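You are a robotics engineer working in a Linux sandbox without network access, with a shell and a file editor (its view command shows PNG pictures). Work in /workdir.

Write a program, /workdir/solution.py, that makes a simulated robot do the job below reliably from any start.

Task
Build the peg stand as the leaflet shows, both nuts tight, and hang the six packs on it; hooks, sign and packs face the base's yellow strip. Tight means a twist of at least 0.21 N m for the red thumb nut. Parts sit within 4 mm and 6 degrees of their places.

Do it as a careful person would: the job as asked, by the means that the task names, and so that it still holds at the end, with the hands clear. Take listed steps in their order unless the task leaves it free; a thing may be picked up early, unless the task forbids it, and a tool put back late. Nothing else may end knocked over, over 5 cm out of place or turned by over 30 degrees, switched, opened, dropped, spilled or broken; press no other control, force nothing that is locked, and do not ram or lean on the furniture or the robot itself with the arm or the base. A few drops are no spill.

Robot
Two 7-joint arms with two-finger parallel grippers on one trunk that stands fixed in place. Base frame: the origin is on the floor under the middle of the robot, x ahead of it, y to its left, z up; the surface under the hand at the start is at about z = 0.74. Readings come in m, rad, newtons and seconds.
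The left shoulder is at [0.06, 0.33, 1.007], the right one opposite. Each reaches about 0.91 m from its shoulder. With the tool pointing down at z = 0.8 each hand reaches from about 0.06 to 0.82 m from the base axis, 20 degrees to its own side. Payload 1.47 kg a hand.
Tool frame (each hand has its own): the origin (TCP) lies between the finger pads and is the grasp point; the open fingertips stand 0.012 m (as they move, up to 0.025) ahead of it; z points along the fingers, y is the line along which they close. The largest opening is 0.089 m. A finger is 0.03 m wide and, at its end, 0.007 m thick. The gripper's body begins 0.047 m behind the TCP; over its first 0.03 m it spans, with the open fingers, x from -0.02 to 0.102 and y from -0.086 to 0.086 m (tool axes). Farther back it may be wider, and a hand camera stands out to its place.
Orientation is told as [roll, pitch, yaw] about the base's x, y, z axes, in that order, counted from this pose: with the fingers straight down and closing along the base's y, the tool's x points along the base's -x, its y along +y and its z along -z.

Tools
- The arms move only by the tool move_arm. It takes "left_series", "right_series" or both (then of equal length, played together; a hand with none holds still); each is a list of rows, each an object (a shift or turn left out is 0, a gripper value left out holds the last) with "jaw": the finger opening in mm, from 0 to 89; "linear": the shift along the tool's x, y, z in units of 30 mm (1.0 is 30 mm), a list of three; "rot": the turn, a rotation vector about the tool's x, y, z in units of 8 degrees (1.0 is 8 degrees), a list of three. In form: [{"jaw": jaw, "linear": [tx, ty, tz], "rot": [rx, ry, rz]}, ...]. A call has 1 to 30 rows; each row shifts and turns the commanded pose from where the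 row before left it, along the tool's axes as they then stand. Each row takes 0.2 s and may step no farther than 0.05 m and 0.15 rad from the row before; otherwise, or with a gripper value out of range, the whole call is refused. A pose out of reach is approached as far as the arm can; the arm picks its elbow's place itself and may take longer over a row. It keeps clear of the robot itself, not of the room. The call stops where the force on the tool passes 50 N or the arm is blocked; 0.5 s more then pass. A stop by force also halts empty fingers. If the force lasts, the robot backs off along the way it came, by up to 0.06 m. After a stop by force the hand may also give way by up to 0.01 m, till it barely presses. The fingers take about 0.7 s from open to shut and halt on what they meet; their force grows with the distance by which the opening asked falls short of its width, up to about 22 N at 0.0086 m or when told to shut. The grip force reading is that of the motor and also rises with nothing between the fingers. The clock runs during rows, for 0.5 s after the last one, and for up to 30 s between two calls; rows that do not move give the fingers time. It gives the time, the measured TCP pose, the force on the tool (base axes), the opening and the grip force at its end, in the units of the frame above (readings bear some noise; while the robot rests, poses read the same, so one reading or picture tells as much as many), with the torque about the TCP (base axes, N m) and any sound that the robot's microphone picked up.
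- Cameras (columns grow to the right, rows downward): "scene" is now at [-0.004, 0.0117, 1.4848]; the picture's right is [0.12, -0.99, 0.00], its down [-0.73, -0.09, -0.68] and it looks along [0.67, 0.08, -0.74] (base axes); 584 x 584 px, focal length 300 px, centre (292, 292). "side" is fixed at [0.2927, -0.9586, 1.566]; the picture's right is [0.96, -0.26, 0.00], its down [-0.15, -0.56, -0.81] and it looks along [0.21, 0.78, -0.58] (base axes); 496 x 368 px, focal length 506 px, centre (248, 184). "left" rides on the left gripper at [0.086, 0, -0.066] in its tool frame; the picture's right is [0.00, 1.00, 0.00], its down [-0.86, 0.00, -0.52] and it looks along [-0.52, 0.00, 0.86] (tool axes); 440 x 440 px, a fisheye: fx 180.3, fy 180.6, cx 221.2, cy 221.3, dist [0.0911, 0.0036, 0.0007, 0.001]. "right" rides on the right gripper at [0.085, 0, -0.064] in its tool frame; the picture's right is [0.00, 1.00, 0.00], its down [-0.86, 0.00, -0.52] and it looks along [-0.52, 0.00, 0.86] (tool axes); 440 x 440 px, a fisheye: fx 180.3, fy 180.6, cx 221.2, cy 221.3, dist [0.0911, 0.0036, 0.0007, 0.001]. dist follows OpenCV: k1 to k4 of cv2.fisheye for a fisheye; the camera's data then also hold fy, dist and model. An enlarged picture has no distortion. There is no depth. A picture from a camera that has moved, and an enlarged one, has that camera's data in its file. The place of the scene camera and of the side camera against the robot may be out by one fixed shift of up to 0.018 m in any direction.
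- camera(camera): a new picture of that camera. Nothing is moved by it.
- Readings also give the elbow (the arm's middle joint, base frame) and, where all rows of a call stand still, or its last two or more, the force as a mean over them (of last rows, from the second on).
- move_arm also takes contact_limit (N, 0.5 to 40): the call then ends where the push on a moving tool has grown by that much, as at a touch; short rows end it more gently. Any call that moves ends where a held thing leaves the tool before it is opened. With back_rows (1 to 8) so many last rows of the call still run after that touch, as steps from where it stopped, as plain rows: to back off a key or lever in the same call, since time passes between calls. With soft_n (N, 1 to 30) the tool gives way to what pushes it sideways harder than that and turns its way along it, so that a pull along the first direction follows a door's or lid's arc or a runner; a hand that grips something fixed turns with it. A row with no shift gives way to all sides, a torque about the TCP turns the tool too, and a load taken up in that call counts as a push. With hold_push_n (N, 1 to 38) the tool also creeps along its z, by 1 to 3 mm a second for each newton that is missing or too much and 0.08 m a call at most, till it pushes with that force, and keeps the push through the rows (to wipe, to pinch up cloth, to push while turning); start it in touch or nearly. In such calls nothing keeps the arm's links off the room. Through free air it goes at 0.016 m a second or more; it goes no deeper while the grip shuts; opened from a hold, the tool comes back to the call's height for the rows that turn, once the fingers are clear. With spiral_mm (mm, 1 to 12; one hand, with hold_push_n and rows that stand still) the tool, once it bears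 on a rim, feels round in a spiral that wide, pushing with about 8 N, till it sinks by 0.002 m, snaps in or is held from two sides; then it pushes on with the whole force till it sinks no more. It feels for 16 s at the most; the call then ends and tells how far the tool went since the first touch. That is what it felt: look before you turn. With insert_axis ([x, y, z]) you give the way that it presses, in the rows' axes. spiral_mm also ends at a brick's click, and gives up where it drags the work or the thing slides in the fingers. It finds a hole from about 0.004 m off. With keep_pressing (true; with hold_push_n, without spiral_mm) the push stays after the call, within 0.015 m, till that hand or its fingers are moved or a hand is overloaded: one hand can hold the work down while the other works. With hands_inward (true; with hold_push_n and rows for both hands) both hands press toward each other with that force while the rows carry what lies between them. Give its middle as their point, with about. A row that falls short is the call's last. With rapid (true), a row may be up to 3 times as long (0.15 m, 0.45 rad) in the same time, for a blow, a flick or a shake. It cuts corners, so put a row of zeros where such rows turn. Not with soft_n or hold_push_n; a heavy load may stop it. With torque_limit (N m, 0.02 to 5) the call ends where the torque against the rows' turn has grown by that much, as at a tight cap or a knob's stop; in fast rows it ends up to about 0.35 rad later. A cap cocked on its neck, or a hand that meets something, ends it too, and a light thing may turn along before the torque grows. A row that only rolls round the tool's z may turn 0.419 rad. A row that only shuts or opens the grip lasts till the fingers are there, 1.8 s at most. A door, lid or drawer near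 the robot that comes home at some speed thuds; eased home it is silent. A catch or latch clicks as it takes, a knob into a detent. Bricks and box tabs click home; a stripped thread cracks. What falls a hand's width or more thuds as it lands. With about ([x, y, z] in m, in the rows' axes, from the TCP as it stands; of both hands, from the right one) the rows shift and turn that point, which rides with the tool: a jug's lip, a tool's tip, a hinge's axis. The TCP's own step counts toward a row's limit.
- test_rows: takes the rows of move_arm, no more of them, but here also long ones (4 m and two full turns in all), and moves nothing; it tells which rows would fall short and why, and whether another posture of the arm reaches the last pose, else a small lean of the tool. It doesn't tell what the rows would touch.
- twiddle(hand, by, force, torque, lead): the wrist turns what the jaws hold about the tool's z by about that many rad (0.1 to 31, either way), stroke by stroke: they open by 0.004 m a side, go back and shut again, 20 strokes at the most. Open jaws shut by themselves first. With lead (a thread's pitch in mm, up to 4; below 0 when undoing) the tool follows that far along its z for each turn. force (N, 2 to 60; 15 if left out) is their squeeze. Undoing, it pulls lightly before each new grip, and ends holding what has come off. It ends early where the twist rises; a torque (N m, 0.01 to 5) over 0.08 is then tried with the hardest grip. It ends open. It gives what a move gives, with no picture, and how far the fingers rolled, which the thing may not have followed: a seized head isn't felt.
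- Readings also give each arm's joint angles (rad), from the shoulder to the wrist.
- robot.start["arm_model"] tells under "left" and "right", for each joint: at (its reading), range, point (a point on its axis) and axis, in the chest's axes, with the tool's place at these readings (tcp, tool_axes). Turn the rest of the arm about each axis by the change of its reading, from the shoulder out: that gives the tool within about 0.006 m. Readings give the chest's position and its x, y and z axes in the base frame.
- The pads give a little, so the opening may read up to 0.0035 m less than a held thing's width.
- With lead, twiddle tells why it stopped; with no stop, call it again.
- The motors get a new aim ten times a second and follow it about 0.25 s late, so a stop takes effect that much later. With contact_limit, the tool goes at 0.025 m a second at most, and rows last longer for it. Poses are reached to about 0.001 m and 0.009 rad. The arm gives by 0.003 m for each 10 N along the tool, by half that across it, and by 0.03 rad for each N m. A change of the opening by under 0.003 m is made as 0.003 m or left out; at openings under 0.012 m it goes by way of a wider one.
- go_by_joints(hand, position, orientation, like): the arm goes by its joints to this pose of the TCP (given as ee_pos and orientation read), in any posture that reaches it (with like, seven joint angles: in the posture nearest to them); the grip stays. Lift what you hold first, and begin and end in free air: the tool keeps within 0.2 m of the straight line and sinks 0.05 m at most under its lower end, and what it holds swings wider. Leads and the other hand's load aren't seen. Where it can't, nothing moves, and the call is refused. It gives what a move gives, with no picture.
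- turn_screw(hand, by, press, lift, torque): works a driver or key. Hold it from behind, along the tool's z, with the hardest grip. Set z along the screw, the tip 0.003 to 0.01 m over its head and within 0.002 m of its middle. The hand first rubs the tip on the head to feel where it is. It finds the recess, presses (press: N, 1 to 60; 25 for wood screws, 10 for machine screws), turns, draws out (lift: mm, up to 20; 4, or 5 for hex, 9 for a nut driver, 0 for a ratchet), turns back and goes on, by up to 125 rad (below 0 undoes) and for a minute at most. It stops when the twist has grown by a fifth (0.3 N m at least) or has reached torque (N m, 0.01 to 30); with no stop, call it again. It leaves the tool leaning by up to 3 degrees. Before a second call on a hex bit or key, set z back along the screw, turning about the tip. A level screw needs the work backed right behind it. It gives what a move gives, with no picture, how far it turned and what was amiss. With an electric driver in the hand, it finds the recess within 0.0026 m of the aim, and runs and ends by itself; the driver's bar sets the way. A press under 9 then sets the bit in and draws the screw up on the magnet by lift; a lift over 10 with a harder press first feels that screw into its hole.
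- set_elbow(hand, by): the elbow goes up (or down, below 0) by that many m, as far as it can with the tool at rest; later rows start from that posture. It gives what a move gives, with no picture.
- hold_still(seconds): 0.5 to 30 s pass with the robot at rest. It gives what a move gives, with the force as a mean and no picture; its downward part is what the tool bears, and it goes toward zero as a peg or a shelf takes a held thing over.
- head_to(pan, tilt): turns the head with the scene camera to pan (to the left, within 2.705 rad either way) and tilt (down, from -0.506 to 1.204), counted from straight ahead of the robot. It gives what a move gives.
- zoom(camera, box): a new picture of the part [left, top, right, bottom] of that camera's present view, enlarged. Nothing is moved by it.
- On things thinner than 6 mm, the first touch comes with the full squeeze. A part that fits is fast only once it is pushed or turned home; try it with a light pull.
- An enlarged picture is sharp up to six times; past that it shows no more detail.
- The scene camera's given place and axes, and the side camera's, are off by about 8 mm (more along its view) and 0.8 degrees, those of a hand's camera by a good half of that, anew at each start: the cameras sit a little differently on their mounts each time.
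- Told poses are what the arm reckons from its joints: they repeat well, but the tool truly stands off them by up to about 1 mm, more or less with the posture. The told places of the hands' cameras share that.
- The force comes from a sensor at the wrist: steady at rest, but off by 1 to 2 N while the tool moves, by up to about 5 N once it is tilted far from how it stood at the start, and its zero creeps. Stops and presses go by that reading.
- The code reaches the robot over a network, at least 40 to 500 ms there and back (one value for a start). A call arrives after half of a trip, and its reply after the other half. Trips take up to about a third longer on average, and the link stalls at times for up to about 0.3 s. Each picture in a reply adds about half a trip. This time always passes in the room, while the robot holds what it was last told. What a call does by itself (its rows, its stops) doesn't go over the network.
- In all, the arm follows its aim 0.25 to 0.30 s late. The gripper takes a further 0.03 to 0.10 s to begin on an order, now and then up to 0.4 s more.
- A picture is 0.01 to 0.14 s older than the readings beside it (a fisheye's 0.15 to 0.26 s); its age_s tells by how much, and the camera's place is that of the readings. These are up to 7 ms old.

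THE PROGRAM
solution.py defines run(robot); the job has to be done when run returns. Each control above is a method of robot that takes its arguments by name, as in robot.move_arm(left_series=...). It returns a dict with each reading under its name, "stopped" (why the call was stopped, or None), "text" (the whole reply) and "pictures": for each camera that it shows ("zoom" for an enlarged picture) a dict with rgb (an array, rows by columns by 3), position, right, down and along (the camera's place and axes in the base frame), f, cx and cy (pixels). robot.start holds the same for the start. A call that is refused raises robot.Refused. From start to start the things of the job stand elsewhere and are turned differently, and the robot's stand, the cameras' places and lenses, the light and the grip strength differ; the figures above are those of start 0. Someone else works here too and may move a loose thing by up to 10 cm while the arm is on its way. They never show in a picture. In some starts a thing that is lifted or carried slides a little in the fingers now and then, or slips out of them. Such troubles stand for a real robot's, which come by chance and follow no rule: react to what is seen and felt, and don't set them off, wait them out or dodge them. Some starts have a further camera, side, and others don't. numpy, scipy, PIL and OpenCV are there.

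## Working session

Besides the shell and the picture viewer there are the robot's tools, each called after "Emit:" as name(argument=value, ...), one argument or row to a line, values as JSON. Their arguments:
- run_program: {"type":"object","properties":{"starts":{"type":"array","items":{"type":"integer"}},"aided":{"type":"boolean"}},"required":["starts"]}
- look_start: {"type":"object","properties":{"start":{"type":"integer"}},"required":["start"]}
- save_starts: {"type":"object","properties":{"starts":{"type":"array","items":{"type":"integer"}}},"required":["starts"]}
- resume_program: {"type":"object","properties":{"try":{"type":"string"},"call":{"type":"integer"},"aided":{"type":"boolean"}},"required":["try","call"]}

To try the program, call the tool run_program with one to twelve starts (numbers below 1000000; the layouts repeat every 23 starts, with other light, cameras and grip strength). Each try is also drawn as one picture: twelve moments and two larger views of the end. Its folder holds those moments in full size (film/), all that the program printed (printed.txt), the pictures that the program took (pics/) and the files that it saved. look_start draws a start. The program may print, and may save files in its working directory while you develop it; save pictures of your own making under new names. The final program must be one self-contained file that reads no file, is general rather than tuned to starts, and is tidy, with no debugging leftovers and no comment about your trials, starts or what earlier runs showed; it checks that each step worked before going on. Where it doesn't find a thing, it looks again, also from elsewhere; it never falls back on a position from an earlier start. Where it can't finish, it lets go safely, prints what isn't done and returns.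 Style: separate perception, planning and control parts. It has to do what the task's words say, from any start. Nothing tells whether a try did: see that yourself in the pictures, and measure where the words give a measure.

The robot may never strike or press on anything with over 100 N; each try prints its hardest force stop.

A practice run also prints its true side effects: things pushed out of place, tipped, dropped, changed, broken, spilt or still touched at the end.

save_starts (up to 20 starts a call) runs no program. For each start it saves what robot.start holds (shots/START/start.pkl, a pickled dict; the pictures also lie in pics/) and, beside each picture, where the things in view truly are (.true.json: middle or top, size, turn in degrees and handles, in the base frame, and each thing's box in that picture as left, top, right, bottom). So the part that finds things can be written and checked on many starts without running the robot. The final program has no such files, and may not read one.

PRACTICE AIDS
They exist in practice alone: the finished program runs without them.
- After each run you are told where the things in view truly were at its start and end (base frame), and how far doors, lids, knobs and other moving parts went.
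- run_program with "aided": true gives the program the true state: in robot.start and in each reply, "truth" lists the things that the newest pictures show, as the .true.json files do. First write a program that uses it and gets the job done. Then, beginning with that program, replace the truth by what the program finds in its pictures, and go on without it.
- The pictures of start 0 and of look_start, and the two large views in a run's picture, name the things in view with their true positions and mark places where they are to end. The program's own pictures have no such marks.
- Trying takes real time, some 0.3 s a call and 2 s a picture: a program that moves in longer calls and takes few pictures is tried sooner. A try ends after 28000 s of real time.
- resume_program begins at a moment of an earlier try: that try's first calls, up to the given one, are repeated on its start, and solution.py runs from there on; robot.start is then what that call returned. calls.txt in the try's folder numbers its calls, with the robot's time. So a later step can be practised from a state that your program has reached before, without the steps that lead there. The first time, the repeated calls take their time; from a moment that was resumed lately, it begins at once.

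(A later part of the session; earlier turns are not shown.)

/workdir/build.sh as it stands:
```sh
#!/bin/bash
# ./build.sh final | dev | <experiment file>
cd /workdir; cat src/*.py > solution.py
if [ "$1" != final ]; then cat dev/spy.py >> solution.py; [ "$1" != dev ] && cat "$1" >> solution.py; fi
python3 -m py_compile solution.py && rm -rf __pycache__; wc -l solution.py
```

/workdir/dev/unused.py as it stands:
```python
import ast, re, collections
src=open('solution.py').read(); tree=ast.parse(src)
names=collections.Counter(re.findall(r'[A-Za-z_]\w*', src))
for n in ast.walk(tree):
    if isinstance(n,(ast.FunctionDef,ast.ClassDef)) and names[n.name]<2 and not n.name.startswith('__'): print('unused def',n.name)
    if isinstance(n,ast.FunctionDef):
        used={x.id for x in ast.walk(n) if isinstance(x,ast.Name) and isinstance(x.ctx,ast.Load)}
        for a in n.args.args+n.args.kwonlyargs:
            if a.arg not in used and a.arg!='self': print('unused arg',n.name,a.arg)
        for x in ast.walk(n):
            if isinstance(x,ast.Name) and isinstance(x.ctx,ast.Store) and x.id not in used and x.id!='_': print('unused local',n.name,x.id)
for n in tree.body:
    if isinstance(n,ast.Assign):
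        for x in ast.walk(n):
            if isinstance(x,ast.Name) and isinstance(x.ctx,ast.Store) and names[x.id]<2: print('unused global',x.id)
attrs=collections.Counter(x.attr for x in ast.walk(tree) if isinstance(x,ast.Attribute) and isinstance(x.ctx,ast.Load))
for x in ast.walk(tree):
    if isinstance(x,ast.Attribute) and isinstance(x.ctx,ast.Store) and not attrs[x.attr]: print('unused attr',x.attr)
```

```bash
cd /workdir && ./build.sh final && grep -c "def experiment\|dev only" solution.py; awk 'length>120' src/*.py; python3 dev/unused.py
```

```text
2731 solution.py
0
```

Emit:
run_program(
  starts=[520,522,523,524,526,527,528],
  aided=false,
)

```text
start 520: the program ran to its end; ended at 1082 s after 552 calls; force stops 0; side effects: none; picture: runs/030_start520/film.png
truly, at the start (base frame, m): peg stand base middle [0.548, 0.042, 0.762], turned -93.0 degrees; white post middle [0.554, 0.389, 0.842], turned -90.0 degrees; white post middle [0.553, 0.299, 0.842], turned -90.0 degrees; cross bar middle [0.367, -0.008, 0.748], turned -101.0 degrees; header sign middle [0.435, 0.07, 0.766], turned -90.0 degrees; peg hook middle [0.443, 0.404, 0.775], turned -90.0 degrees; green hand wipes pack middle [0.532, -0.257, 0.798], turned -64.0 degrees; green hand wipes pack middle [0.687, -0.286, 0.798], turned -69.0 degrees; peg hook middle [0.443, 0.344, 0.775], turned -90.0 degrees; pink face wipes pack middle [0.568, -0.34, 0.798], turned -64.0 degrees; pink face wipes pack middle [0.591, -0.231, 0.798], turned -69.0 degrees; peg hook middle [0.443, 0.284, 0.775], turned -90.0 degrees; blue lens wipes pack middle [0.65, -0.204, 0.798], turned -64.0 degrees; blue lens wipes pack middle [0.628, -0.313, 0.798], turned -69.0 degrees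; red thumb nut middle [0.444, 0.503, 0.748], turned -126.0 degrees; red thumb nut middle [0.673, 0.451, 0.748], turned 42.0 degrees
truly, at the end (base frame, m): peg stand base middle [0.548, 0.042, 0.762], turned -93.0 degrees; white post middle [0.581, -0.09, 0.84], turned 176.0 degrees; white post middle [0.595, 0.17, 0.84], turned -94.0 degrees; cross bar middle [0.588, 0.04, 0.903], turned -93.0 degrees; header sign middle [0.589, 0.041, 0.937], turned -93.0 degrees; peg hook middle [0.553, -0.037, 0.904], turned -93.0 degrees; green hand wipes pack middle [0.539, 0.124, 0.854], turned -94.0 degrees; green hand wipes pack middle [0.564, 0.123, 0.855], turned -94.0 degrees; peg hook middle [0.562, 0.123, 0.904], turned -93.0 degrees; pink face wipes pack middle [0.561, 0.043, 0.855], turned -94.0 degrees; pink face wipes pack middle [0.538, 0.044, 0.854], turned -92.0 degrees; peg hook middle [0.558, 0.043, 0.904], turned -93.0 degrees; blue lens wipes pack middle [0.556, -0.037, 0.855], turned -94.0 degrees; blue lens wipes pack middle [0.534, -0.036, 0.854], turned -93.0 degrees; red thumb nut middle [0.595, 0.17, 0.927], turned 158.0 degrees; red thumb nut middle [0.581, -0.09, 0.927], turned -4.0 degrees
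The peg stand is built and stocked.

start 522: the program ran to its end; ended at 1050 s after 560 calls; force stops 0; side effects: none; picture: runs/030_start522/film.png
truly, at the start (base frame, m): peg stand base middle [0.559, 0.018, 0.762], turned -107.0 degrees; white post middle [0.516, 0.376, 0.842], turned -89.0 degrees; white post middle [0.518, 0.286, 0.842], turned -89.0 degrees; cross bar middle [0.303, -0.023, 0.748], turned -88.0 degrees; header sign middle [0.384, 0.032, 0.766], turned -98.0 degrees; peg hook middle [0.406, 0.388, 0.775], turned -89.0 degrees; green hand wipes pack middle [0.502, -0.252, 0.798], turned -85.0 degrees; green hand wipes pack middle [0.636, -0.336, 0.798], turned -90.0 degrees; peg hook middle [0.407, 0.328, 0.775], turned -89.0 degrees; pink face wipes pack middle [0.506, -0.342, 0.798], turned -85.0 degrees; pink face wipes pack middle [0.566, -0.249, 0.798], turned -90.0 degrees; peg hook middle [0.409, 0.268, 0.775], turned -89.0 degrees; blue lens wipes pack middle [0.631, -0.246, 0.798], turned -85.0 degrees; blue lens wipes pack middle [0.571, -0.339, 0.798], turned -90.0 degrees; red thumb nut middle [0.457, 0.461, 0.748], turned 43.0 degrees; red thumb nut middle [0.302, 0.319, 0.76], turned -31.0 degrees
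truly, at the end (base frame, m): peg stand base middle [0.559, 0.018, 0.762], turned -107.0 degrees; white post middle [0.635, 0.13, 0.84], turned -108.0 degrees; white post middle [0.558, -0.118, 0.84], turned 161.0 degrees; cross bar middle [0.597, 0.006, 0.903], turned -107.0 degrees; header sign middle [0.597, 0.005, 0.937], turned -108.0 degrees; peg hook middle [0.568, 0.016, 0.904], turned -107.0 degrees; green hand wipes pack middle [0.597, 0.09, 0.855], turned -107.0 degrees; green hand wipes pack middle [0.572, 0.097, 0.854], turned -107.0 degrees; peg hook middle [0.591, 0.092, 0.904], turned -107.0 degrees; pink face wipes pack middle [0.548, 0.021, 0.854], turned -107.0 degrees; pink face wipes pack middle [0.573, 0.014, 0.855], turned -106.0 degrees; peg hook middle [0.545, -0.061, 0.904], turned -107.0 degrees; blue lens wipes pack middle [0.55, -0.063, 0.855], turned -107.0 degrees; blue lens wipes pack middle [0.526, -0.056, 0.854], turned -107.0 degrees; red thumb nut middle [0.635, 0.13, 0.927], turned -24.0 degrees; red thumb nut middle [0.558, -0.118, 0.927], turned -19.0 degrees
The peg stand is built and stocked.

start 523: the program ran to its end; ended at 1165 s after 602 calls; force stops 0; side effects: none; picture: runs/030_start523/film.png
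truly, at the start (base frame, m): peg stand base middle [0.645, -0.11, 0.762], turned -88.0 degrees; white post middle [0.669, 0.287, 0.842], turned -87.0 degrees; white post middle [0.674, 0.197, 0.842], turned -87.0 degrees; cross bar middle [0.413, -0.117, 0.748], turned 104.0 degrees; header sign middle [0.5, -0.025, 0.766], turned -90.0 degrees; peg hook middle [0.559, 0.297, 0.775], turned -87.0 degrees; green hand wipes pack middle [0.428, -0.363, 0.798], turned -79.0 degrees; green hand wipes pack middle [0.57, -0.432, 0.798], turned -84.0 degrees; peg hook middle [0.561, 0.237, 0.775], turned -87.0 degrees; pink face wipes pack middle [0.442, -0.452, 0.798], turned -79.0 degrees; pink face wipes pack middle [0.492, -0.353, 0.798], turned -84.0 degrees; peg hook middle [0.564, 0.177, 0.775], turned -87.0 degrees; blue lens wipes pack middle [0.556, -0.343, 0.798], turned -79.0 degrees; blue lens wipes pack middle [0.506, -0.442, 0.798], turned -84.0 degrees; red thumb nut middle [0.374, 0.215, 0.748], turned -70.0 degrees; red thumb nut middle [0.553, 0.122, 0.748], turned -16.0 degrees
truly, at the end (base frame, m): peg stand base middle [0.619, -0.086, 0.762], turned -87.0 degrees; white post middle [0.653, 0.046, 0.84], turned -178.0 degrees; white post middle [0.665, -0.214, 0.84], turned -89.0 degrees; cross bar middle [0.659, -0.083, 0.903], turned 93.0 degrees; header sign middle [0.66, -0.083, 0.937], turned -87.0 degrees; peg hook middle [0.632, -0.164, 0.904], turned -87.0 degrees; green hand wipes pack middle [0.605, -0.005, 0.854], turned -87.0 degrees; green hand wipes pack middle [0.628, -0.004, 0.855], turned -87.0 degrees; peg hook middle [0.625, -0.004, 0.904], turned -87.0 degrees; pink face wipes pack middle [0.632, -0.084, 0.855], turned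 -88.0 degrees; pink face wipes pack middle [0.609, -0.085, 0.854], turned -88.0 degrees; peg hook middle [0.629, -0.084, 0.904], turned -87.0 degrees; blue lens wipes pack middle [0.614, -0.165, 0.854], turned -88.0 degrees; blue lens wipes pack middle [0.637, -0.163, 0.855], turned -89.0 degrees; red thumb nut middle [0.653, 0.046, 0.927], turned -99.0 degrees; red thumb nut middle [0.665, -0.214, 0.927], turned -43.0 degrees
hook for the blue packs: the fingers did not close on the hook as they should
The peg stand is built and stocked.

start 524: the program ran to its end; ended at 1270 s after 572 calls; force stops 0; side effects: none; picture: runs/030_start524/film.png
truly, at the start (base frame, m): peg stand base middle [0.56, 0.023, 0.762], turned -82.0 degrees; white post middle [0.558, 0.383, 0.842], turned -89.0 degrees; white post middle [0.56, 0.293, 0.842], turned -89.0 degrees; cross bar middle [0.342, 0.06, 0.748], turned 87.0 degrees; header sign middle [0.403, 0.034, 0.766], turned -85.0 degrees; peg hook middle [0.448, 0.396, 0.775], turned -89.0 degrees; green hand wipes pack middle [0.438, -0.238, 0.798], turned -83.0 degrees; green hand wipes pack middle [0.576, -0.316, 0.798], turned -88.0 degrees; peg hook middle [0.449, 0.336, 0.775], turned -89.0 degrees; pink face wipes pack middle [0.446, -0.328, 0.798], turned -83.0 degrees; pink face wipes pack middle [0.503, -0.232, 0.798], turned -88.0 degrees; peg hook middle [0.45, 0.276, 0.775], turned -89.0 degrees; blue lens wipes pack middle [0.568, -0.227, 0.798], turned -83.0 degrees; blue lens wipes pack middle [0.511, -0.322, 0.798], turned -88.0 degrees; red thumb nut middle [0.66, 0.381, 0.748], turned -5.0 degrees; red thumb nut middle [0.605, 0.277, 0.748], turned -179.0 degrees
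truly, at the end (base frame, m): peg stand base middle [0.56, 0.023, 0.762], turned -82.0 degrees; white post middle [0.581, 0.157, 0.84], turned -83.0 degrees; white post middle [0.618, -0.1, 0.84], turned -173.0 degrees; cross bar middle [0.6, 0.028, 0.903], turned 98.0 degrees; header sign middle [0.6, 0.028, 0.937], turned -82.0 degrees; peg hook middle [0.581, -0.055, 0.904], turned -82.0 degrees; green hand wipes pack middle [0.56, 0.104, 0.855], turned -82.0 degrees; green hand wipes pack middle [0.537, 0.1, 0.854], turned -82.0 degrees; peg hook middle [0.558, 0.103, 0.904], turned -82.0 degrees; pink face wipes pack middle [0.549, 0.021, 0.854], turned -82.0 degrees; pink face wipes pack middle [0.572, 0.025, 0.855], turned -83.0 degrees; peg hook middle [0.569, 0.024, 0.904], turned -82.0 degrees; blue lens wipes pack middle [0.585, -0.054, 0.855], turned -82.0 degrees; blue lens wipes pack middle [0.559, -0.058, 0.854], turned -82.0 degrees; red thumb nut middle [0.581, 0.157, 0.927], turned -29.0 degrees; red thumb nut middle [0.618, -0.1, 0.927], turned -111.0 degrees
The peg stand is built and stocked.

start 526: the program ran to its end; ended at 1230 s after 604 calls; force stops 0; side effects: none; picture: runs/030_start526/film.png
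truly, at the start (base frame, m): peg stand base middle [0.638, -0.045, 0.762], turned -80.0 degrees; white post middle [0.704, 0.335, 0.842], turned -78.0 degrees; white post middle [0.722, 0.247, 0.842], turned -78.0 degrees; cross bar middle [0.408, -0.066, 0.748], turned -101.0 degrees; header sign middle [0.505, -0.058, 0.766], turned -92.0 degrees; peg hook middle [0.593, 0.328, 0.775], turned -78.0 degrees; green hand wipes pack middle [0.45, -0.291, 0.798], turned -100.0 degrees; green hand wipes pack middle [0.559, -0.405, 0.798], turned -105.0 degrees; peg hook middle [0.605, 0.269, 0.775], turned -78.0 degrees; pink face wipes pack middle [0.432, -0.379, 0.798], turned -100.0 degrees; pink face wipes pack middle [0.514, -0.304, 0.798], turned -105.0 degrees; peg hook middle [0.617, 0.21, 0.775], turned -78.0 degrees; blue lens wipes pack middle [0.578, -0.317, 0.798], turned -100.0 degrees; blue lens wipes pack middle [0.496, -0.392, 0.798], turned -105.0 degrees; red thumb nut middle [0.36, 0.224, 0.748], turned 120.0 degrees; red thumb nut middle [0.419, 0.397, 0.748], turned -65.0 degrees
truly, at the end (base frame, m): peg stand base middle [0.612, -0.047, 0.762], turned -93.0 degrees; white post middle [0.659, 0.081, 0.84], turned -94.0 degrees; white post middle [0.644, -0.179, 0.84], turned -5.0 degrees; cross bar middle [0.651, -0.05, 0.903], turned -93.0 degrees; header sign middle [0.652, -0.05, 0.937], turned -93.0 degrees; peg hook middle [0.625, 0.032, 0.904], turned -93.0 degrees; green hand wipes pack middle [0.631, 0.031, 0.855], turned -93.0 degrees; green hand wipes pack middle [0.607, 0.033, 0.855], turned -95.0 degrees; peg hook middle [0.62, -0.048, 0.904], turned -93.0 degrees; pink face wipes pack middle [0.601, -0.047, 0.854], turned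 -93.0 degrees; pink face wipes pack middle [0.627, -0.048, 0.855], turned -92.0 degrees; peg hook middle [0.616, -0.128, 0.904], turned -93.0 degrees; blue lens wipes pack middle [0.619, -0.128, 0.855], turned -93.0 degrees; blue lens wipes pack middle [0.596, -0.127, 0.854], turned -93.0 degrees; red thumb nut middle [0.659, 0.081, 0.927], turned 71.0 degrees; red thumb nut middle [0.644, -0.179, 0.927], turned -44.0 degrees
The peg stand is built and stocked.

start 527: the program ran to its end; ended at 1228 s after 593 calls; force stops 0; side effects: none; picture: runs/030_start527/film.png
truly, at the start (base frame, m): peg stand base middle [0.626, 0.025, 0.762], turned -88.0 degrees; white post middle [0.744, 0.368, 0.842], turned -92.0 degrees; white post middle [0.74, 0.278, 0.842], turned -92.0 degrees; cross bar middle [0.487, 0.035, 0.748], turned -100.0 degrees; header sign middle [0.417, -0.029, 0.766], turned -92.0 degrees; peg hook middle [0.634, 0.387, 0.775], turned -92.0 degrees; green hand wipes pack middle [0.509, -0.265, 0.798], turned -96.0 degrees; green hand wipes pack middle [0.625, -0.373, 0.798], turned -101.0 degrees; peg hook middle [0.632, 0.327, 0.775], turned -92.0 degrees; pink face wipes pack middle [0.496, -0.354, 0.798], turned -96.0 degrees; pink face wipes pack middle [0.573, -0.274, 0.798], turned -101.0 degrees; peg hook middle [0.63, 0.267, 0.775], turned -92.0 degrees; blue lens wipes pack middle [0.638, -0.284, 0.798], turned -96.0 degrees; blue lens wipes pack middle [0.56, -0.364, 0.798], turned -101.0 degrees; red thumb nut middle [0.689, 0.464, 0.748], turned -8.0 degrees; red thumb nut middle [0.495, 0.267, 0.748], turned 161.0 degrees
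truly, at the end (base frame, m): peg stand base middle [0.625, 0.025, 0.762], turned -88.0 degrees; white post middle [0.669, -0.103, 0.84], turned -89.0 degrees; white post middle [0.661, 0.156, 0.841], turned -89.0 degrees; cross bar middle [0.665, 0.025, 0.903], turned -88.0 degrees; header sign middle [0.665, 0.025, 0.937], turned -88.0 degrees; peg hook middle [0.637, -0.055, 0.904], turned -88.0 degrees; green hand wipes pack middle [0.635, 0.105, 0.855], turned -88.0 degrees; green hand wipes pack middle [0.613, 0.104, 0.854], turned -88.0 degrees; peg hook middle [0.631, 0.104, 0.904], turned -88.0 degrees; pink face wipes pack middle [0.612, 0.024, 0.854], turned -88.0 degrees; pink face wipes pack middle [0.638, 0.024, 0.855], turned -87.0 degrees; peg hook middle [0.634, 0.025, 0.904], turned -88.0 degrees; blue lens wipes pack middle [0.642, -0.055, 0.855], turned -88.0 degrees; blue lens wipes pack middle [0.617, -0.056, 0.854], turned -87.0 degrees; red thumb nut middle [0.66, 0.156, 0.927], turned -89.0 degrees; red thumb nut middle [0.669, -0.103, 0.927], turned 73.0 degrees
The peg stand is built and stocked.

start 528: the program ran to its end; ended at 1458 s after 735 calls; force stops 0; side effects: none; picture: runs/030_start528/film.png
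truly, at the start (base frame, m): peg stand base middle [0.643, -0.03, 0.762], turned -104.0 degrees; white post middle [0.656, 0.294, 0.842], turned -92.0 degrees; white post middle [0.653, 0.204, 0.842], turned -92.0 degrees; cross bar middle [0.409, -0.053, 0.748], turned 94.0 degrees; header sign middle [0.496, -0.037, 0.766], turned -91.0 degrees; peg hook middle [0.546, 0.313, 0.775], turned -92.0 degrees; green hand wipes pack middle [0.528, -0.336, 0.798], turned -57.0 degrees; green hand wipes pack middle [0.686, -0.347, 0.798], turned -62.0 degrees; peg hook middle [0.544, 0.253, 0.775], turned -92.0 degrees; pink face wipes pack middle [0.574, -0.414, 0.798], turned -57.0 degrees; pink face wipes pack middle [0.584, -0.303, 0.798], turned -62.0 degrees; peg hook middle [0.542, 0.193, 0.775], turned -92.0 degrees; blue lens wipes pack middle [0.64, -0.27, 0.798], turned -57.0 degrees; blue lens wipes pack middle [0.63, -0.381, 0.798], turned -62.0 degrees; red thumb nut middle [0.474, 0.363, 0.754], turned 177.0 degrees; red thumb nut middle [0.693, 0.402, 0.748], turned -135.0 degrees
truly, at the end (base frame, m): peg stand base middle [0.608, -0.029, 0.762], turned -92.0 degrees; white post middle [0.652, 0.1, 0.841], turned -93.0 degrees; white post middle [0.643, -0.161, 0.841], turned -3.0 degrees; cross bar middle [0.647, -0.031, 0.903], turned 88.0 degrees; header sign middle [0.647, -0.031, 0.937], turned -92.0 degrees; peg hook middle [0.619, 0.05, 0.904], turned -92.0 degrees; green hand wipes pack middle [0.596, 0.05, 0.854], turned -93.0 degrees; green hand wipes pack middle [0.625, 0.05, 0.855], turned -92.0 degrees; peg hook middle [0.614, -0.11, 0.904], turned -92.0 degrees; pink face wipes pack middle [0.621, -0.03, 0.855], turned -91.0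 degrees; pink face wipes pack middle [0.595, -0.03, 0.854], turned -91.0 degrees; peg hook middle [0.617, -0.03, 0.904], turned -92.0 degrees; blue lens wipes pack middle [0.594, -0.11, 0.854], turned -92.0 degrees; blue lens wipes pack middle [0.617, -0.11, 0.855], turned -92.0 degrees; red thumb nut middle [0.642, -0.161, 0.927], turned -147.0 degrees; red thumb nut middle [0.652, 0.1, 0.927], turned 116.0 degrees
hook for the green packs: the hook slipped
right nut: the nut is not where it was
The peg stand is built and stocked.
```

View /workdir/runs/030_start528/film.png

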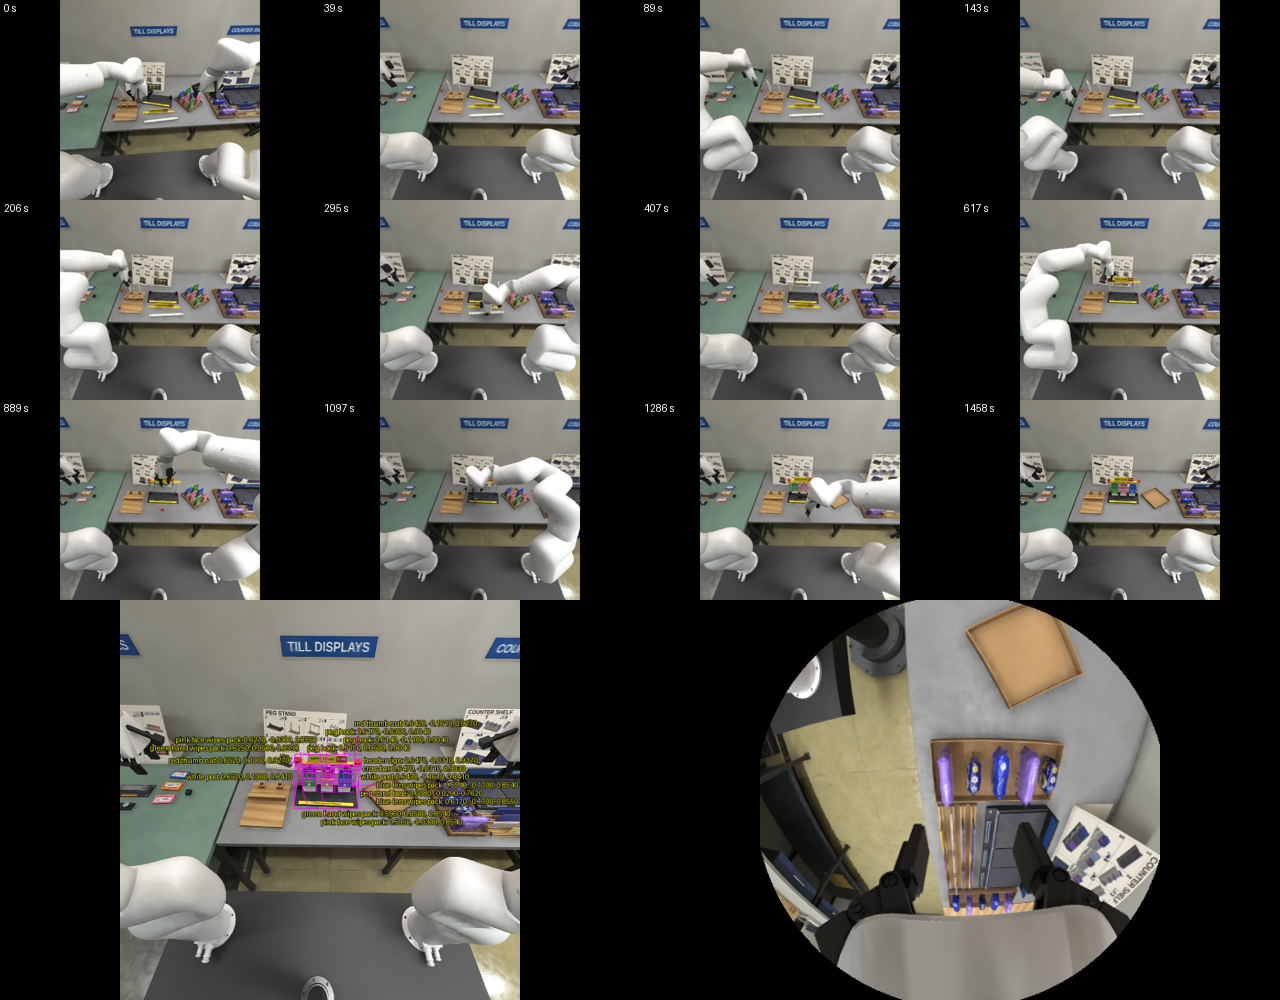

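```bash
cd /workdir; ls runs/030_start528 | head -20; cat dev/packs.py; grep -n "twiddle" runs/030_start528/calls.txt | cut -c1-220
```

```text
calls.txt
film
film.png
pics
printed.txt
solution.py
import sys,glob,pickle,re,numpy as np
np.set_printoptions(precision=1,suppress=True,linewidth=200)
run,st=sys.argv[1].split(':'); d='/workdir/runs/%03d_start%s'%(int(run),st)
last={}; bar=None; base=None
for f in sorted(glob.glob(d+'/o*.pkl')):
    r=pickle.load(open(f,'rb')); T=r['truth']
    for t in T:
        if t['name']=='cross bar': bar=t
        if t['name']=='peg stand base': base=t
    if not bar or not base or bar['centre'][2]<0.89: continue
    y=np.radians(base['yaw']); X=np.array([np.cos(y),np.sin(y),0]); Y=np.array([-np.sin(y),np.cos(y),0])
    out=[]
    for t in T:
        c=(np.array(t['centre'])-bar['centre'])*1000
        if 'pack' in t['name'] and -70<c@Y<0 and abs(c[2]+48)<6: out.append((round(c@X/80),round(-c@Y,1),t['tilt']))
    hooks=[(round((np.array(t['centre'])-bar['centre'])@X/.08),t['tilt']) for t in T if t['name']=='peg hook' and t['centre'][2]>.88]
    if out: print(f[-18:-4].split('/')[-1].ljust(14),'%5.0f'%r['before']['readings']['clock'],' | '.join(' '.join('%5.1f/%.0f'%o[1:] for o in sorted(out) if o[0]==k).ljust(18) for k in (-1,0,1)),[h[1] for h in sorted(hooks)], bar['tilt'])
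354:354 616.9 s twiddle
355:355 677.8 s twiddle
356:356 711.6 s twiddle
461:461 978.3 s twiddle
462:462 1038.1 s twiddle
463:463 1061.9 s twiddle
```

Emit:
run_program(
  starts=[507,508,511,512,514,516,517,518,519,521],
  aided=false,
)

```text
start 507: the program ran to its end; ended at 1292 s after 595 calls; force stops 0; side effects: none; picture: runs/031_start507/film.png
truly, at the start (base frame, m): peg stand base middle [0.679, 0.015, 0.762], turned 106.0 degrees; white post middle [0.714, 0.407, 0.842], turned -90.0 degrees; white post middle [0.714, 0.317, 0.842], turned -90.0 degrees; cross bar middle [0.479, 0.026, 0.748], turned -90.0 degrees; header sign middle [0.538, 0.069, 0.766], turned -90.0 degrees; peg hook middle [0.604, 0.422, 0.775], turned -90.0 degrees; green hand wipes pack middle [0.515, -0.247, 0.798], turned -81.0 degrees; green hand wipes pack middle [0.654, -0.321, 0.798], turned -86.0 degrees; peg hook middle [0.604, 0.362, 0.775], turned -90.0 degrees; pink face wipes pack middle [0.525, -0.336, 0.798], turned -81.0 degrees; pink face wipes pack middle [0.579, -0.239, 0.798], turned -86.0 degrees; peg hook middle [0.604, 0.302, 0.775], turned -90.0 degrees; blue lens wipes pack middle [0.644, -0.232, 0.798], turned -81.0 degrees; blue lens wipes pack middle [0.59, -0.329, 0.798], turned -86.0 degrees; red thumb nut middle [0.505, 0.345, 0.76], turned 96.0 degrees; red thumb nut middle [0.525, 0.446, 0.76], turned -86.0 degrees
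truly, at the end (base frame, m): peg stand base middle [0.507, -0.008, 0.762], turned 101.0 degrees; white post middle [0.444, 0.112, 0.84], turned -79.0 degrees; white post middle [0.493, -0.143, 0.84], turned -79.0 degrees; cross bar middle [0.669, -0.47, 0.748], turned 0.0 degrees; header sign middle [0.565, 0.22, 0.766], turned 180.0 degrees; peg hook middle [0.604, 0.422, 0.775], turned -90.0 degrees; green hand wipes pack middle [0.515, -0.247, 0.798], turned -81.0 degrees; green hand wipes pack middle [0.654, -0.321, 0.798], turned -86.0 degrees; peg hook middle [0.604, 0.362, 0.775], turned -90.0 degrees; pink face wipes pack middle [0.525, -0.336, 0.798], turned -81.0 degrees; pink face wipes pack middle [0.579, -0.239, 0.798], turned -86.0 degrees; peg hook middle [0.604, 0.302, 0.775], turned -90.0 degrees; blue lens wipes pack middle [0.644, -0.232, 0.798], turned -81.0 degrees; blue lens wipes pack middle [0.59, -0.329, 0.798], turned -86.0 degrees; red thumb nut middle [0.505, 0.345, 0.76], turned 96.0 degrees; red thumb nut middle [0.525, 0.446, 0.76], turned -86.0 degrees
cross bar: the bar is not where it was
cross bar: the right hand was stopped
cross bar: the right hand was stopped
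cross bar: the right hand was stopped
cross bar: the right hand was stopped
cross bar: the right hand was stopped
cross bar: the right hand was stopped
cross bar: the right hand was stopped
cross bar: the right hand was stopped
cross bar: the right hand was stopped
cross bar: the right hand was stopped
cross bar: the right hand was stopped
cross bar: the right hand was stopped
cross bar: the right hand was stopped
Stopped: the cross bar could not be fitted
Not done: cross bar, hook for the green packs, hook for the pink packs, hook for the blue packs, sign, left nut, right nut, rear green pack, rear pink pack, rear blue pack, front green pack, front pink pack, front blue pack

start 508: the program ran to its end; ended at 1237 s after 675 calls; force stops 0; side effects: none; picture: runs/031_start508/film.png
truly, at the start (base frame, m): peg stand base middle [0.611, 0.037, 0.762], turned -3.0 degrees; white post middle [0.649, 0.346, 0.842], turned -88.0 degrees; white post middle [0.653, 0.256, 0.842], turned -88.0 degrees; cross bar middle [0.421, -0.026, 0.748], turned -93.0 degrees; header sign middle [0.37, 0.0, 0.766], turned 91.0 degrees; peg hook middle [0.538, 0.357, 0.775], turned -88.0 degrees; green hand wipes pack middle [0.549, -0.292, 0.798], turned -117.0 degrees; green hand wipes pack middle [0.618, -0.434, 0.798], turned -122.0 degrees; peg hook middle [0.541, 0.297, 0.775], turned -88.0 degrees; pink face wipes pack middle [0.505, -0.37, 0.798], turned -117.0 degrees; pink face wipes pack middle [0.606, -0.324, 0.798], turned -122.0 degrees; peg hook middle [0.543, 0.237, 0.775], turned -88.0 degrees; blue lens wipes pack middle [0.663, -0.356, 0.798], turned -117.0 degrees; blue lens wipes pack middle [0.562, -0.402, 0.798], turned -122.0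 degrees; red thumb nut middle [0.631, 0.194, 0.75], turned 119.0 degrees; red thumb nut middle [0.729, 0.199, 0.748], turned 52.0 degrees
truly, at the end (base frame, m): peg stand base middle [0.559, 0.088, 0.762], turned -1.0 degrees; white post middle [0.689, 0.126, 0.84], turned 178.0 degrees; white post middle [0.43, 0.129, 0.841], turned -92.0 degrees; cross bar middle [0.56, 0.127, 0.903], turned 179.0 degrees; header sign middle [0.561, 0.127, 0.937], turned 0.0 degrees; peg hook middle [0.56, 0.096, 0.904], turned -1.0 degrees; green hand wipes pack middle [0.481, 0.099, 0.855], turned 0.0 degrees; green hand wipes pack middle [0.48, 0.073, 0.854], turned -1.0 degrees; peg hook middle [0.48, 0.098, 0.904], turned -1.0 degrees; pink face wipes pack middle [0.559, 0.073, 0.854], turned 0.0 degrees; pink face wipes pack middle [0.56, 0.099, 0.855], turned -1.0 degrees; peg hook middle [0.64, 0.095, 0.904], turned -1.0 degrees; blue lens wipes pack middle [0.64, 0.075, 0.854], turned -1.0 degrees; blue lens wipes pack middle [0.64, 0.098, 0.855], turned -1.0 degrees; red thumb nut middle [0.689, 0.126, 0.927], turned -161.0 degrees; red thumb nut middle [0.43, 0.129, 0.927], turned 101.0 degrees
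The peg stand is built and stocked.

start 511: the program ran to its end; ended at 1244 s after 569 calls; force stops 0; side effects: none; picture: runs/031_start511/film.png
truly, at the start (base frame, m): peg stand base middle [0.532, 0.02, 0.762], turned 79.0 degrees; white post middle [0.564, 0.394, 0.842], turned -88.0 degrees; white post middle [0.566, 0.304, 0.842], turned -88.0 degrees; cross bar middle [0.327, 0.046, 0.748], turned -93.0 degrees; header sign middle [0.401, 0.006, 0.766], turned -92.0 degrees; peg hook middle [0.453, 0.406, 0.775], turned -88.0 degrees; green hand wipes pack middle [0.305, -0.24, 0.798], turned -88.0 degrees; green hand wipes pack middle [0.435, -0.33, 0.798], turned -93.0 degrees; peg hook middle [0.455, 0.346, 0.775], turned -88.0 degrees; pink face wipes pack middle [0.305, -0.33, 0.798], turned -88.0 degrees; pink face wipes pack middle [0.37, -0.24, 0.798], turned -93.0 degrees; peg hook middle [0.457, 0.286, 0.775], turned -88.0 degrees; blue lens wipes pack middle [0.435, -0.24, 0.798], turned -88.0 degrees; blue lens wipes pack middle [0.37, -0.33, 0.798], turned -93.0 degrees; red thumb nut middle [0.642, 0.414, 0.748], turned 159.0 degrees; red thumb nut middle [0.261, 0.082, 0.748], turned -126.0 degrees
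truly, at the end (base frame, m): peg stand base middle [0.532, 0.02, 0.762], turned 79.0 degrees; white post middle [0.467, -0.1, 0.841], turned -102.0 degrees; white post middle [0.519, 0.156, 0.841], turned -102.0 degrees; cross bar middle [0.492, 0.027, 0.903], turned -101.0 degrees; header sign middle [0.493, 0.027, 0.937], turned 79.0 degrees; peg hook middle [0.538, 0.099, 0.904], turned 79.0 degrees; green hand wipes pack middle [0.504, -0.057, 0.855], turned 79.0 degrees; green hand wipes pack middle [0.528, -0.062, 0.854], turned 79.0 degrees; peg hook middle [0.506, -0.057, 0.904], turned 79.0 degrees; pink face wipes pack middle [0.542, 0.017, 0.854], turned 79.0 degrees; pink face wipes pack middle [0.519, 0.022, 0.855], turned 79.0 degrees; peg hook middle [0.522, 0.021, 0.904], turned 79.0 degrees; blue lens wipes pack middle [0.535, 0.1, 0.855], turned 77.0 degrees; blue lens wipes pack middle [0.559, 0.095, 0.854], turned 79.0 degrees; red thumb nut middle [0.519, 0.156, 0.927], turned 61.0 degrees; red thumb nut middle [0.468, -0.1, 0.927], turned 177.0 degrees
The peg stand is built and stocked.

start 512: the program ran to its end; ended at 1158 s after 609 calls; force stops 0; side effects: none; picture: runs/031_start512/film.png
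truly, at the start (base frame, m): peg stand base middle [0.628, 0.067, 0.762], turned 92.0 degrees; white post middle [0.623, 0.44, 0.842], turned -79.0 degrees; white post middle [0.641, 0.352, 0.842], turned -79.0 degrees; cross bar middle [0.428, -0.184, 0.748], turned -87.0 degrees; header sign middle [0.502, 0.053, 0.766], turned -99.0 degrees; peg hook middle [0.512, 0.433, 0.775], turned -79.0 degrees; green hand wipes pack middle [0.542, -0.237, 0.798], turned -59.0 degrees; green hand wipes pack middle [0.699, -0.253, 0.798], turned -64.0 degrees; peg hook middle [0.524, 0.374, 0.775], turned -79.0 degrees; pink face wipes pack middle [0.585, -0.316, 0.798], turned -59.0 degrees; pink face wipes pack middle [0.599, -0.205, 0.798], turned -64.0 degrees; peg hook middle [0.536, 0.315, 0.775], turned -79.0 degrees; blue lens wipes pack middle [0.656, -0.174, 0.798], turned -59.0 degrees; blue lens wipes pack middle [0.642, -0.284, 0.798], turned -64.0 degrees; red thumb nut middle [0.535, 0.255, 0.748], turned -112.0 degrees; red thumb nut middle [0.641, 0.314, 0.76], turned 96.0 degrees
truly, at the end (base frame, m): peg stand base middle [0.519, 0.012, 0.762], turned 108.0 degrees; white post middle [0.52, -0.124, 0.84], turned -163.0 degrees; white post middle [0.441, 0.123, 0.84], turned -74.0 degrees; cross bar middle [0.481, -0.001, 0.903], turned -72.0 degrees; header sign middle [0.481, -0.001, 0.937], turned 107.0 degrees; peg hook middle [0.534, -0.068, 0.904], turned 108.0 degrees; green hand wipes pack middle [0.554, -0.061, 0.854], turned 107.0 degrees; green hand wipes pack middle [0.531, -0.069, 0.855], turned 107.0 degrees; peg hook middle [0.485, 0.084, 0.904], turned 108.0 degrees; pink face wipes pack middle [0.507, 0.007, 0.855], turned 107.0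 degrees; pink face wipes pack middle [0.53, 0.015, 0.854], turned 107.0 degrees; peg hook middle [0.51, 0.008, 0.904], turned 108.0 degrees; blue lens wipes pack middle [0.482, 0.083, 0.855], turned 106.0 degrees; blue lens wipes pack middle [0.506, 0.091, 0.854], turned 107.0 degrees; red thumb nut middle [0.52, -0.124, 0.927], turned -132.0 degrees; red thumb nut middle [0.441, 0.123, 0.927], turned 85.0 degrees
left post: the post slipped
The peg stand is built and stocked.

start 514: the program ran to its end; ended at 1490 s after 649 calls; force stops 0; side effects: none; picture: runs/031_start514/film.png
truly, at the start (base frame, m): peg stand base middle [0.71, -0.032, 0.762], turned -88.0 degrees; white post middle [0.78, 0.293, 0.842], turned -90.0 degrees; white post middle [0.78, 0.204, 0.842], turned -90.0 degrees; cross bar middle [0.473, -0.009, 0.748], turned -84.0 degrees; header sign middle [0.539, -0.078, 0.766], turned -88.0 degrees; peg hook middle [0.669, 0.308, 0.775], turned -90.0 degrees; green hand wipes pack middle [0.595, -0.304, 0.798], turned -121.0 degrees; green hand wipes pack middle [0.655, -0.45, 0.798], turned -126.0 degrees; peg hook middle [0.67, 0.248, 0.775], turned -90.0 degrees; pink face wipes pack middle [0.546, -0.379, 0.798], turned -121.0 degrees; pink face wipes pack middle [0.65, -0.339, 0.798], turned -126.0 degrees; peg hook middle [0.67, 0.188, 0.775], turned -90.0 degrees; blue lens wipes pack middle [0.704, -0.375, 0.798], turned -121.0 degrees; blue lens wipes pack middle [0.601, -0.415, 0.798], turned -126.0 degrees; red thumb nut middle [0.793, 0.157, 0.76], turned -45.0 degrees; red thumb nut middle [0.719, 0.387, 0.748], turned 149.0 degrees
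truly, at the end (base frame, m): peg stand base middle [0.611, -0.031, 0.762], turned -89.0 degrees; white post middle [0.654, -0.16, 0.84], turned -90.0 degrees; white post middle [0.648, 0.1, 0.84], turned -90.0 degrees; cross bar middle [0.651, -0.031, 0.903], turned -88.0 degrees; header sign middle [0.65, -0.031, 0.937], turned -89.0 degrees; peg hook middle [0.618, 0.048, 0.904], turned -88.0 degrees; green hand wipes pack middle [0.62, 0.048, 0.855], turned -88.0 degrees; green hand wipes pack middle [0.594, 0.047, 0.854], turned -89.0 degrees; peg hook middle [0.621, -0.032, 0.904], turned -88.0 degrees; pink face wipes pack middle [0.597, -0.032, 0.854], turned -87.0 degrees; pink face wipes pack middle [0.623, -0.032, 0.855], turned -88.0 degrees; peg hook middle [0.623, -0.112, 0.904], turned -88.0 degrees; blue lens wipes pack middle [0.6, -0.112, 0.854], turned -88.0 degrees; blue lens wipes pack middle [0.624, -0.112, 0.855], turned -86.0 degrees; red thumb nut middle [0.654, -0.16, 0.927], turned -124.0 degrees; red thumb nut middle [0.648, 0.1, 0.927], turned 98.0 degrees
The peg stand is built and stocked.

start 516: the program ran to its end; ended at 1358 s after 676 calls; force stops 0; side effects: none; picture: runs/031_start516/film.png
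truly, at the start (base frame, m): peg stand base middle [0.696, 0.053, 0.762], turned -81.0 degrees; white post middle [0.741, 0.403, 0.842], turned -103.0 degrees; white post middle [0.721, 0.315, 0.842], turned -103.0 degrees; cross bar middle [0.445, -0.018, 0.748], turned -94.0 degrees; header sign middle [0.517, 0.053, 0.766], turned -96.0 degrees; peg hook middle [0.637, 0.442, 0.775], turned -103.0 degrees; green hand wipes pack middle [0.559, -0.195, 0.798], turned -102.0 degrees; green hand wipes pack middle [0.662, -0.314, 0.798], turned -107.0 degrees; peg hook middle [0.623, 0.384, 0.775], turned -103.0 degrees; pink face wipes pack middle [0.536, -0.282, 0.798], turned -102.0 degrees; pink face wipes pack middle [0.622, -0.211, 0.798], turned -107.0 degrees; peg hook middle [0.61, 0.326, 0.775], turned -103.0 degrees; blue lens wipes pack middle [0.685, -0.227, 0.798], turned -102.0 degrees; blue lens wipes pack middle [0.599, -0.298, 0.798], turned -107.0 degrees; red thumb nut middle [0.445, 0.348, 0.748], turned -134.0 degrees; red thumb nut middle [0.752, 0.222, 0.748], turned -136.0 degrees
truly, at the end (base frame, m): peg stand base middle [0.604, 0.05, 0.762], turned -90.0 degrees; white post middle [0.644, 0.18, 0.84], turned -91.0 degrees; white post middle [0.643, -0.08, 0.84], turned 179.0 degrees; cross bar middle [0.643, 0.051, 0.903], turned -90.0 degrees; header sign middle [0.643, 0.051, 0.937], turned -90.0 degrees; peg hook middle [0.613, 0.051, 0.904], turned -90.0 degrees; green hand wipes pack middle [0.618, 0.131, 0.855], turned -91.0 degrees; green hand wipes pack middle [0.591, 0.131, 0.854], turned -90.0 degrees; peg hook middle [0.613, -0.029, 0.904], turned -90.0 degrees; pink face wipes pack middle [0.592, 0.051, 0.854],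 turned -90.0 degrees; pink face wipes pack middle [0.617, 0.051, 0.855], turned -92.0 degrees; peg hook middle [0.613, 0.131, 0.904], turned -90.0 degrees; blue lens wipes pack middle [0.591, -0.029, 0.854], turned -90.0 degrees; blue lens wipes pack middle [0.617, -0.029, 0.855], turned -91.0 degrees; red thumb nut middle [0.644, 0.18, 0.927], turned -128.0 degrees; red thumb nut middle [0.643, -0.08, 0.927], turned 22.0 degrees
The peg stand is built and stocked.

start 517: the program ran to its end; ended at 1375 s after 660 calls; force stops 0; side effects: none; picture: runs/031_start517/film.png
truly, at the start (base frame, m): peg stand base middle [0.701, 0.036, 0.762], turned -100.0 degrees; white post middle [0.679, 0.396, 0.842], turned -91.0 degrees; white post middle [0.678, 0.306, 0.842], turned -91.0 degrees; cross bar middle [0.46, 0.015, 0.748], turned 85.0 degrees; header sign middle [0.542, 0.073, 0.766], turned -90.0 degrees; peg hook middle [0.569, 0.412, 0.775], turned -91.0 degrees; green hand wipes pack middle [0.623, -0.207, 0.798], turned -115.0 degrees; green hand wipes pack middle [0.697, -0.346, 0.798], turned -120.0 degrees; peg hook middle [0.568, 0.352, 0.775], turned -91.0 degrees; pink face wipes pack middle [0.582, -0.287, 0.798], turned -115.0 degrees; pink face wipes pack middle [0.681, -0.236, 0.798], turned -120.0 degrees; peg hook middle [0.567, 0.292, 0.775], turned -91.0 degrees; blue lens wipes pack middle [0.738, -0.266, 0.798], turned -115.0 degrees; blue lens wipes pack middle [0.64, -0.316, 0.798], turned -120.0 degrees; red thumb nut middle [0.562, 0.459, 0.75], turned 168.0 degrees; red thumb nut middle [0.497, 0.237, 0.748], turned -106.0 degrees
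truly, at the end (base frame, m): peg stand base middle [0.598, 0.032, 0.762], turned -101.0 degrees; white post middle [0.661, 0.152, 0.84], turned -101.0 degrees; white post middle [0.613, -0.103, 0.84], turned 168.0 degrees; cross bar middle [0.636, 0.024, 0.903], turned 80.0 degrees; header sign middle [0.637, 0.023, 0.937], turned -100.0 degrees; peg hook middle [0.592, -0.049, 0.904], turned -100.0 degrees; green hand wipes pack middle [0.604, 0.111, 0.854], turned -100.0 degrees; green hand wipes pack middle [0.626, 0.107, 0.855], turned -100.0 degrees; peg hook middle [0.607, 0.029, 0.904], turned -100.0 degrees; pink face wipes pack middle [0.588, 0.033, 0.854], turned -101.0 degrees; pink face wipes pack middle [0.611, 0.029, 0.855], turned -101.0 degrees; peg hook middle [0.621, 0.108, 0.904], turned -100.0 degrees; blue lens wipes pack middle [0.571, -0.045, 0.854], turned -100.0 degrees; blue lens wipes pack middle [0.597, -0.05, 0.855], turned -100.0 degrees; red thumb nut middle [0.613, -0.103, 0.927], turned 96.0 degrees; red thumb nut middle [0.661, 0.152, 0.927], turned -140.0 degrees
right nut: the fingers did not close on the nut as they should
The peg stand is built and stocked.

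start 518: the program ran to its end; ended at 1527 s after 695 calls; force stops 0; side effects: none; picture: runs/031_start518/film.png
truly, at the start (base frame, m): peg stand base middle [0.719, 0.044, 0.762], turned -83.0 degrees; white post middle [0.696, 0.424, 0.842], turned -77.0 degrees; white post middle [0.716, 0.336, 0.842], turned -77.0 degrees; cross bar middle [0.483, 0.014, 0.748], turned -98.0 degrees; header sign middle [0.576, 0.044, 0.766], turned 86.0 degrees; peg hook middle [0.585, 0.414, 0.775], turned -77.0 degrees; green hand wipes pack middle [0.563, -0.211, 0.798], turned -84.0 degrees; green hand wipes pack middle [0.699, -0.29, 0.798], turned -89.0 degrees; peg hook middle [0.598, 0.356, 0.775], turned -77.0 degrees; pink face wipes pack middle [0.57, -0.301, 0.798], turned -84.0 degrees; pink face wipes pack middle [0.628, -0.206, 0.798], turned -89.0 degrees; peg hook middle [0.611, 0.297, 0.775], turned -77.0 degrees; blue lens wipes pack middle [0.692, -0.201, 0.798], turned -84.0 degrees; blue lens wipes pack middle [0.635, -0.296, 0.798], turned -89.0 degrees; red thumb nut middle [0.792, 0.45, 0.748], turned -34.0 degrees; red thumb nut middle [0.471, 0.331, 0.754], turned 100.0 degrees
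truly, at the end (base frame, m): peg stand base middle [0.618, 0.039, 0.762], turned -95.0 degrees; white post middle [0.669, 0.165, 0.841], turned -96.0 degrees; white post middle [0.647, -0.094, 0.841], turned -6.0 degrees; cross bar middle [0.658, 0.035, 0.903], turned -95.0 degrees; header sign middle [0.658, 0.035, 0.937], turned -95.0 degrees; peg hook middle [0.621, -0.041, 0.904], turned -95.0 degrees; green hand wipes pack middle [0.639, 0.117, 0.855], turned -94.0 degrees; green hand wipes pack middle [0.612, 0.12, 0.854], turned -95.0 degrees; peg hook middle [0.635, 0.118, 0.904], turned -95.0 degrees; pink face wipes pack middle [0.607, 0.04, 0.854], turned -95.0 degrees; pink face wipes pack middle [0.632, 0.039, 0.855], turned -97.0 degrees; peg hook middle [0.628, 0.038, 0.904], turned -95.0 degrees; blue lens wipes pack middle [0.624, -0.042, 0.855], turned -95.0 degrees; blue lens wipes pack middle [0.598, -0.04, 0.854], turned -95.0 degrees; red thumb nut middle [0.669, 0.165, 0.927], turned 10.0 degrees; red thumb nut middle [0.646, -0.094, 0.927], turned 120.0 degrees
right nut: the fingers did not close on the nut as they should
The peg stand is built and stocked.

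start 519: the program ran to its end; ended at 784 s after 490 calls; force stops 0; side effects: none; picture: runs/031_start519/film.png
truly, at the start (base frame, m): peg stand base middle [0.691, -0.026, 0.762], turned 86.0 degrees; white post middle [0.783, 0.296, 0.842], turned -89.0 degrees; white post middle [0.784, 0.206, 0.842], turned -89.0 degrees; cross bar middle [0.429, -0.085, 0.748], turned -88.0 degrees; header sign middle [0.562, -0.031, 0.766], turned -95.0 degrees; peg hook middle [0.673, 0.31, 0.775], turned -89.0 degrees; green hand wipes pack middle [0.584, -0.259, 0.798], turned -125.0 degrees; green hand wipes pack middle [0.635, -0.409, 0.798], turned -130.0 degrees; peg hook middle [0.673, 0.25, 0.775], turned -89.0 degrees; pink face wipes pack middle [0.53, -0.332, 0.798], turned -125.0 degrees; pink face wipes pack middle [0.636, -0.298, 0.798], turned -130.0 degrees; peg hook middle [0.674, 0.19, 0.775], turned -89.0 degrees; blue lens wipes pack middle [0.688, -0.337, 0.798], turned -125.0 degrees; blue lens wipes pack middle [0.582, -0.37, 0.798], turned -130.0 degrees; red thumb nut middle [0.659, 0.414, 0.748], turned 14.0 degrees; red thumb nut middle [0.46, 0.232, 0.748], turned -172.0 degrees
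truly, at the end (base frame, m): peg stand base middle [0.553, -0.028, 0.762], turned 86.0 degrees; white post middle [0.505, -0.156, 0.84], turned -94.0 degrees; white post middle [0.639, 0.018, 0.748], turned 86.0 degrees; cross bar middle [0.429, -0.085, 0.748], turned -88.0 degrees; header sign middle [0.596, 0.504, 0.766], turned 180.0 degrees; peg hook middle [0.673, 0.31, 0.775], turned -89.0 degrees; green hand wipes pack middle [0.584, -0.259, 0.798], turned -125.0 degrees; green hand wipes pack middle [0.635, -0.409, 0.798], turned -130.0 degrees; peg hook middle [0.673, 0.25, 0.775], turned -89.0 degrees; pink face wipes pack middle [0.53, -0.332, 0.798], turned -125.0 degrees; pink face wipes pack middle [0.636, -0.298, 0.798], turned -130.0 degrees; peg hook middle [0.674, 0.19, 0.775], turned -89.0 degrees; blue lens wipes pack middle [0.688, -0.337, 0.798], turned -125.0 degrees; blue lens wipes pack middle [0.582, -0.37, 0.798], turned -130.0 degrees; red thumb nut middle [0.659, 0.414, 0.748], turned 14.0 degrees; red thumb nut middle [0.46, 0.232, 0.748], turned -172.0 degrees
left post: the post slipped
right post: the post slipped
Stopped: the right post could not be fitted
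Not done: right post, cross bar, hook for the green packs, hook for the pink packs, hook for the blue packs, sign, left nut, right nut, rear green pack, rear pink pack, rear blue pack, front green pack, front pink pack, front blue pack

start 521: the program ran to its end; ended at 1466 s after 693 calls; force stops 0; side effects: none; picture: runs/031_start521/film.png
truly, at the start (base frame, m): peg stand base middle [0.755, 0.005, 0.762], turned -108.0 degrees; white post middle [0.708, 0.334, 0.842], turned -91.0 degrees; white post middle [0.707, 0.244, 0.842], turned -91.0 degrees; cross bar middle [0.493, -0.013, 0.748], turned -86.0 degrees; header sign middle [0.577, 0.009, 0.766], turned -96.0 degrees; peg hook middle [0.598, 0.35, 0.775], turned -91.0 degrees; green hand wipes pack middle [0.532, -0.249, 0.798], turned -84.0 degrees; green hand wipes pack middle [0.669, -0.328, 0.798], turned -89.0 degrees; peg hook middle [0.597, 0.29, 0.775], turned -91.0 degrees; pink face wipes pack middle [0.539, -0.338, 0.798], turned -84.0 degrees; pink face wipes pack middle [0.597, -0.244, 0.798], turned -89.0 degrees; peg hook middle [0.596, 0.23, 0.775], turned -91.0 degrees; blue lens wipes pack middle [0.662, -0.238, 0.798], turned -84.0 degrees; blue lens wipes pack middle [0.604, -0.333, 0.798], turned -89.0 degrees; red thumb nut middle [0.468, 0.365, 0.75], turned -111.0 degrees; red thumb nut middle [0.765, 0.441, 0.748], turned -148.0 degrees
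truly, at the end (base frame, m): peg stand base middle [0.598, -0.001, 0.762], turned -104.0 degrees; white post middle [0.669, 0.115, 0.84], turned -105.0 degrees; white post middle [0.604, -0.137, 0.84], turned -16.0 degrees; cross bar middle [0.637, -0.012, 0.903], turned 76.0 degrees; header sign middle [0.636, -0.012, 0.937], turned -104.0 degrees; peg hook middle [0.607, -0.004, 0.904], turned -104.0 degrees; green hand wipes pack middle [0.608, 0.079, 0.855], turned -107.0 degrees; green hand wipes pack middle [0.631, 0.073, 0.855], turned -104.0 degrees; peg hook middle [0.587, -0.082, 0.904], turned -104.0 degrees; pink face wipes pack middle [0.588, 0.0, 0.854], turned -104.0 degrees; pink face wipes pack middle [0.611, -0.005, 0.855], turned -105.0 degrees; peg hook middle [0.627, 0.074, 0.904], turned -104.0 degrees; blue lens wipes pack middle [0.567, -0.077, 0.854], turned -105.0 degrees; blue lens wipes pack middle [0.59, -0.082, 0.855], turned -104.0 degrees; red thumb nut middle [0.668, 0.115, 0.927], turned -82.0 degrees; red thumb nut middle [0.603, -0.137, 0.927], turned -109.0 degrees
The peg stand is built and stocked.
```

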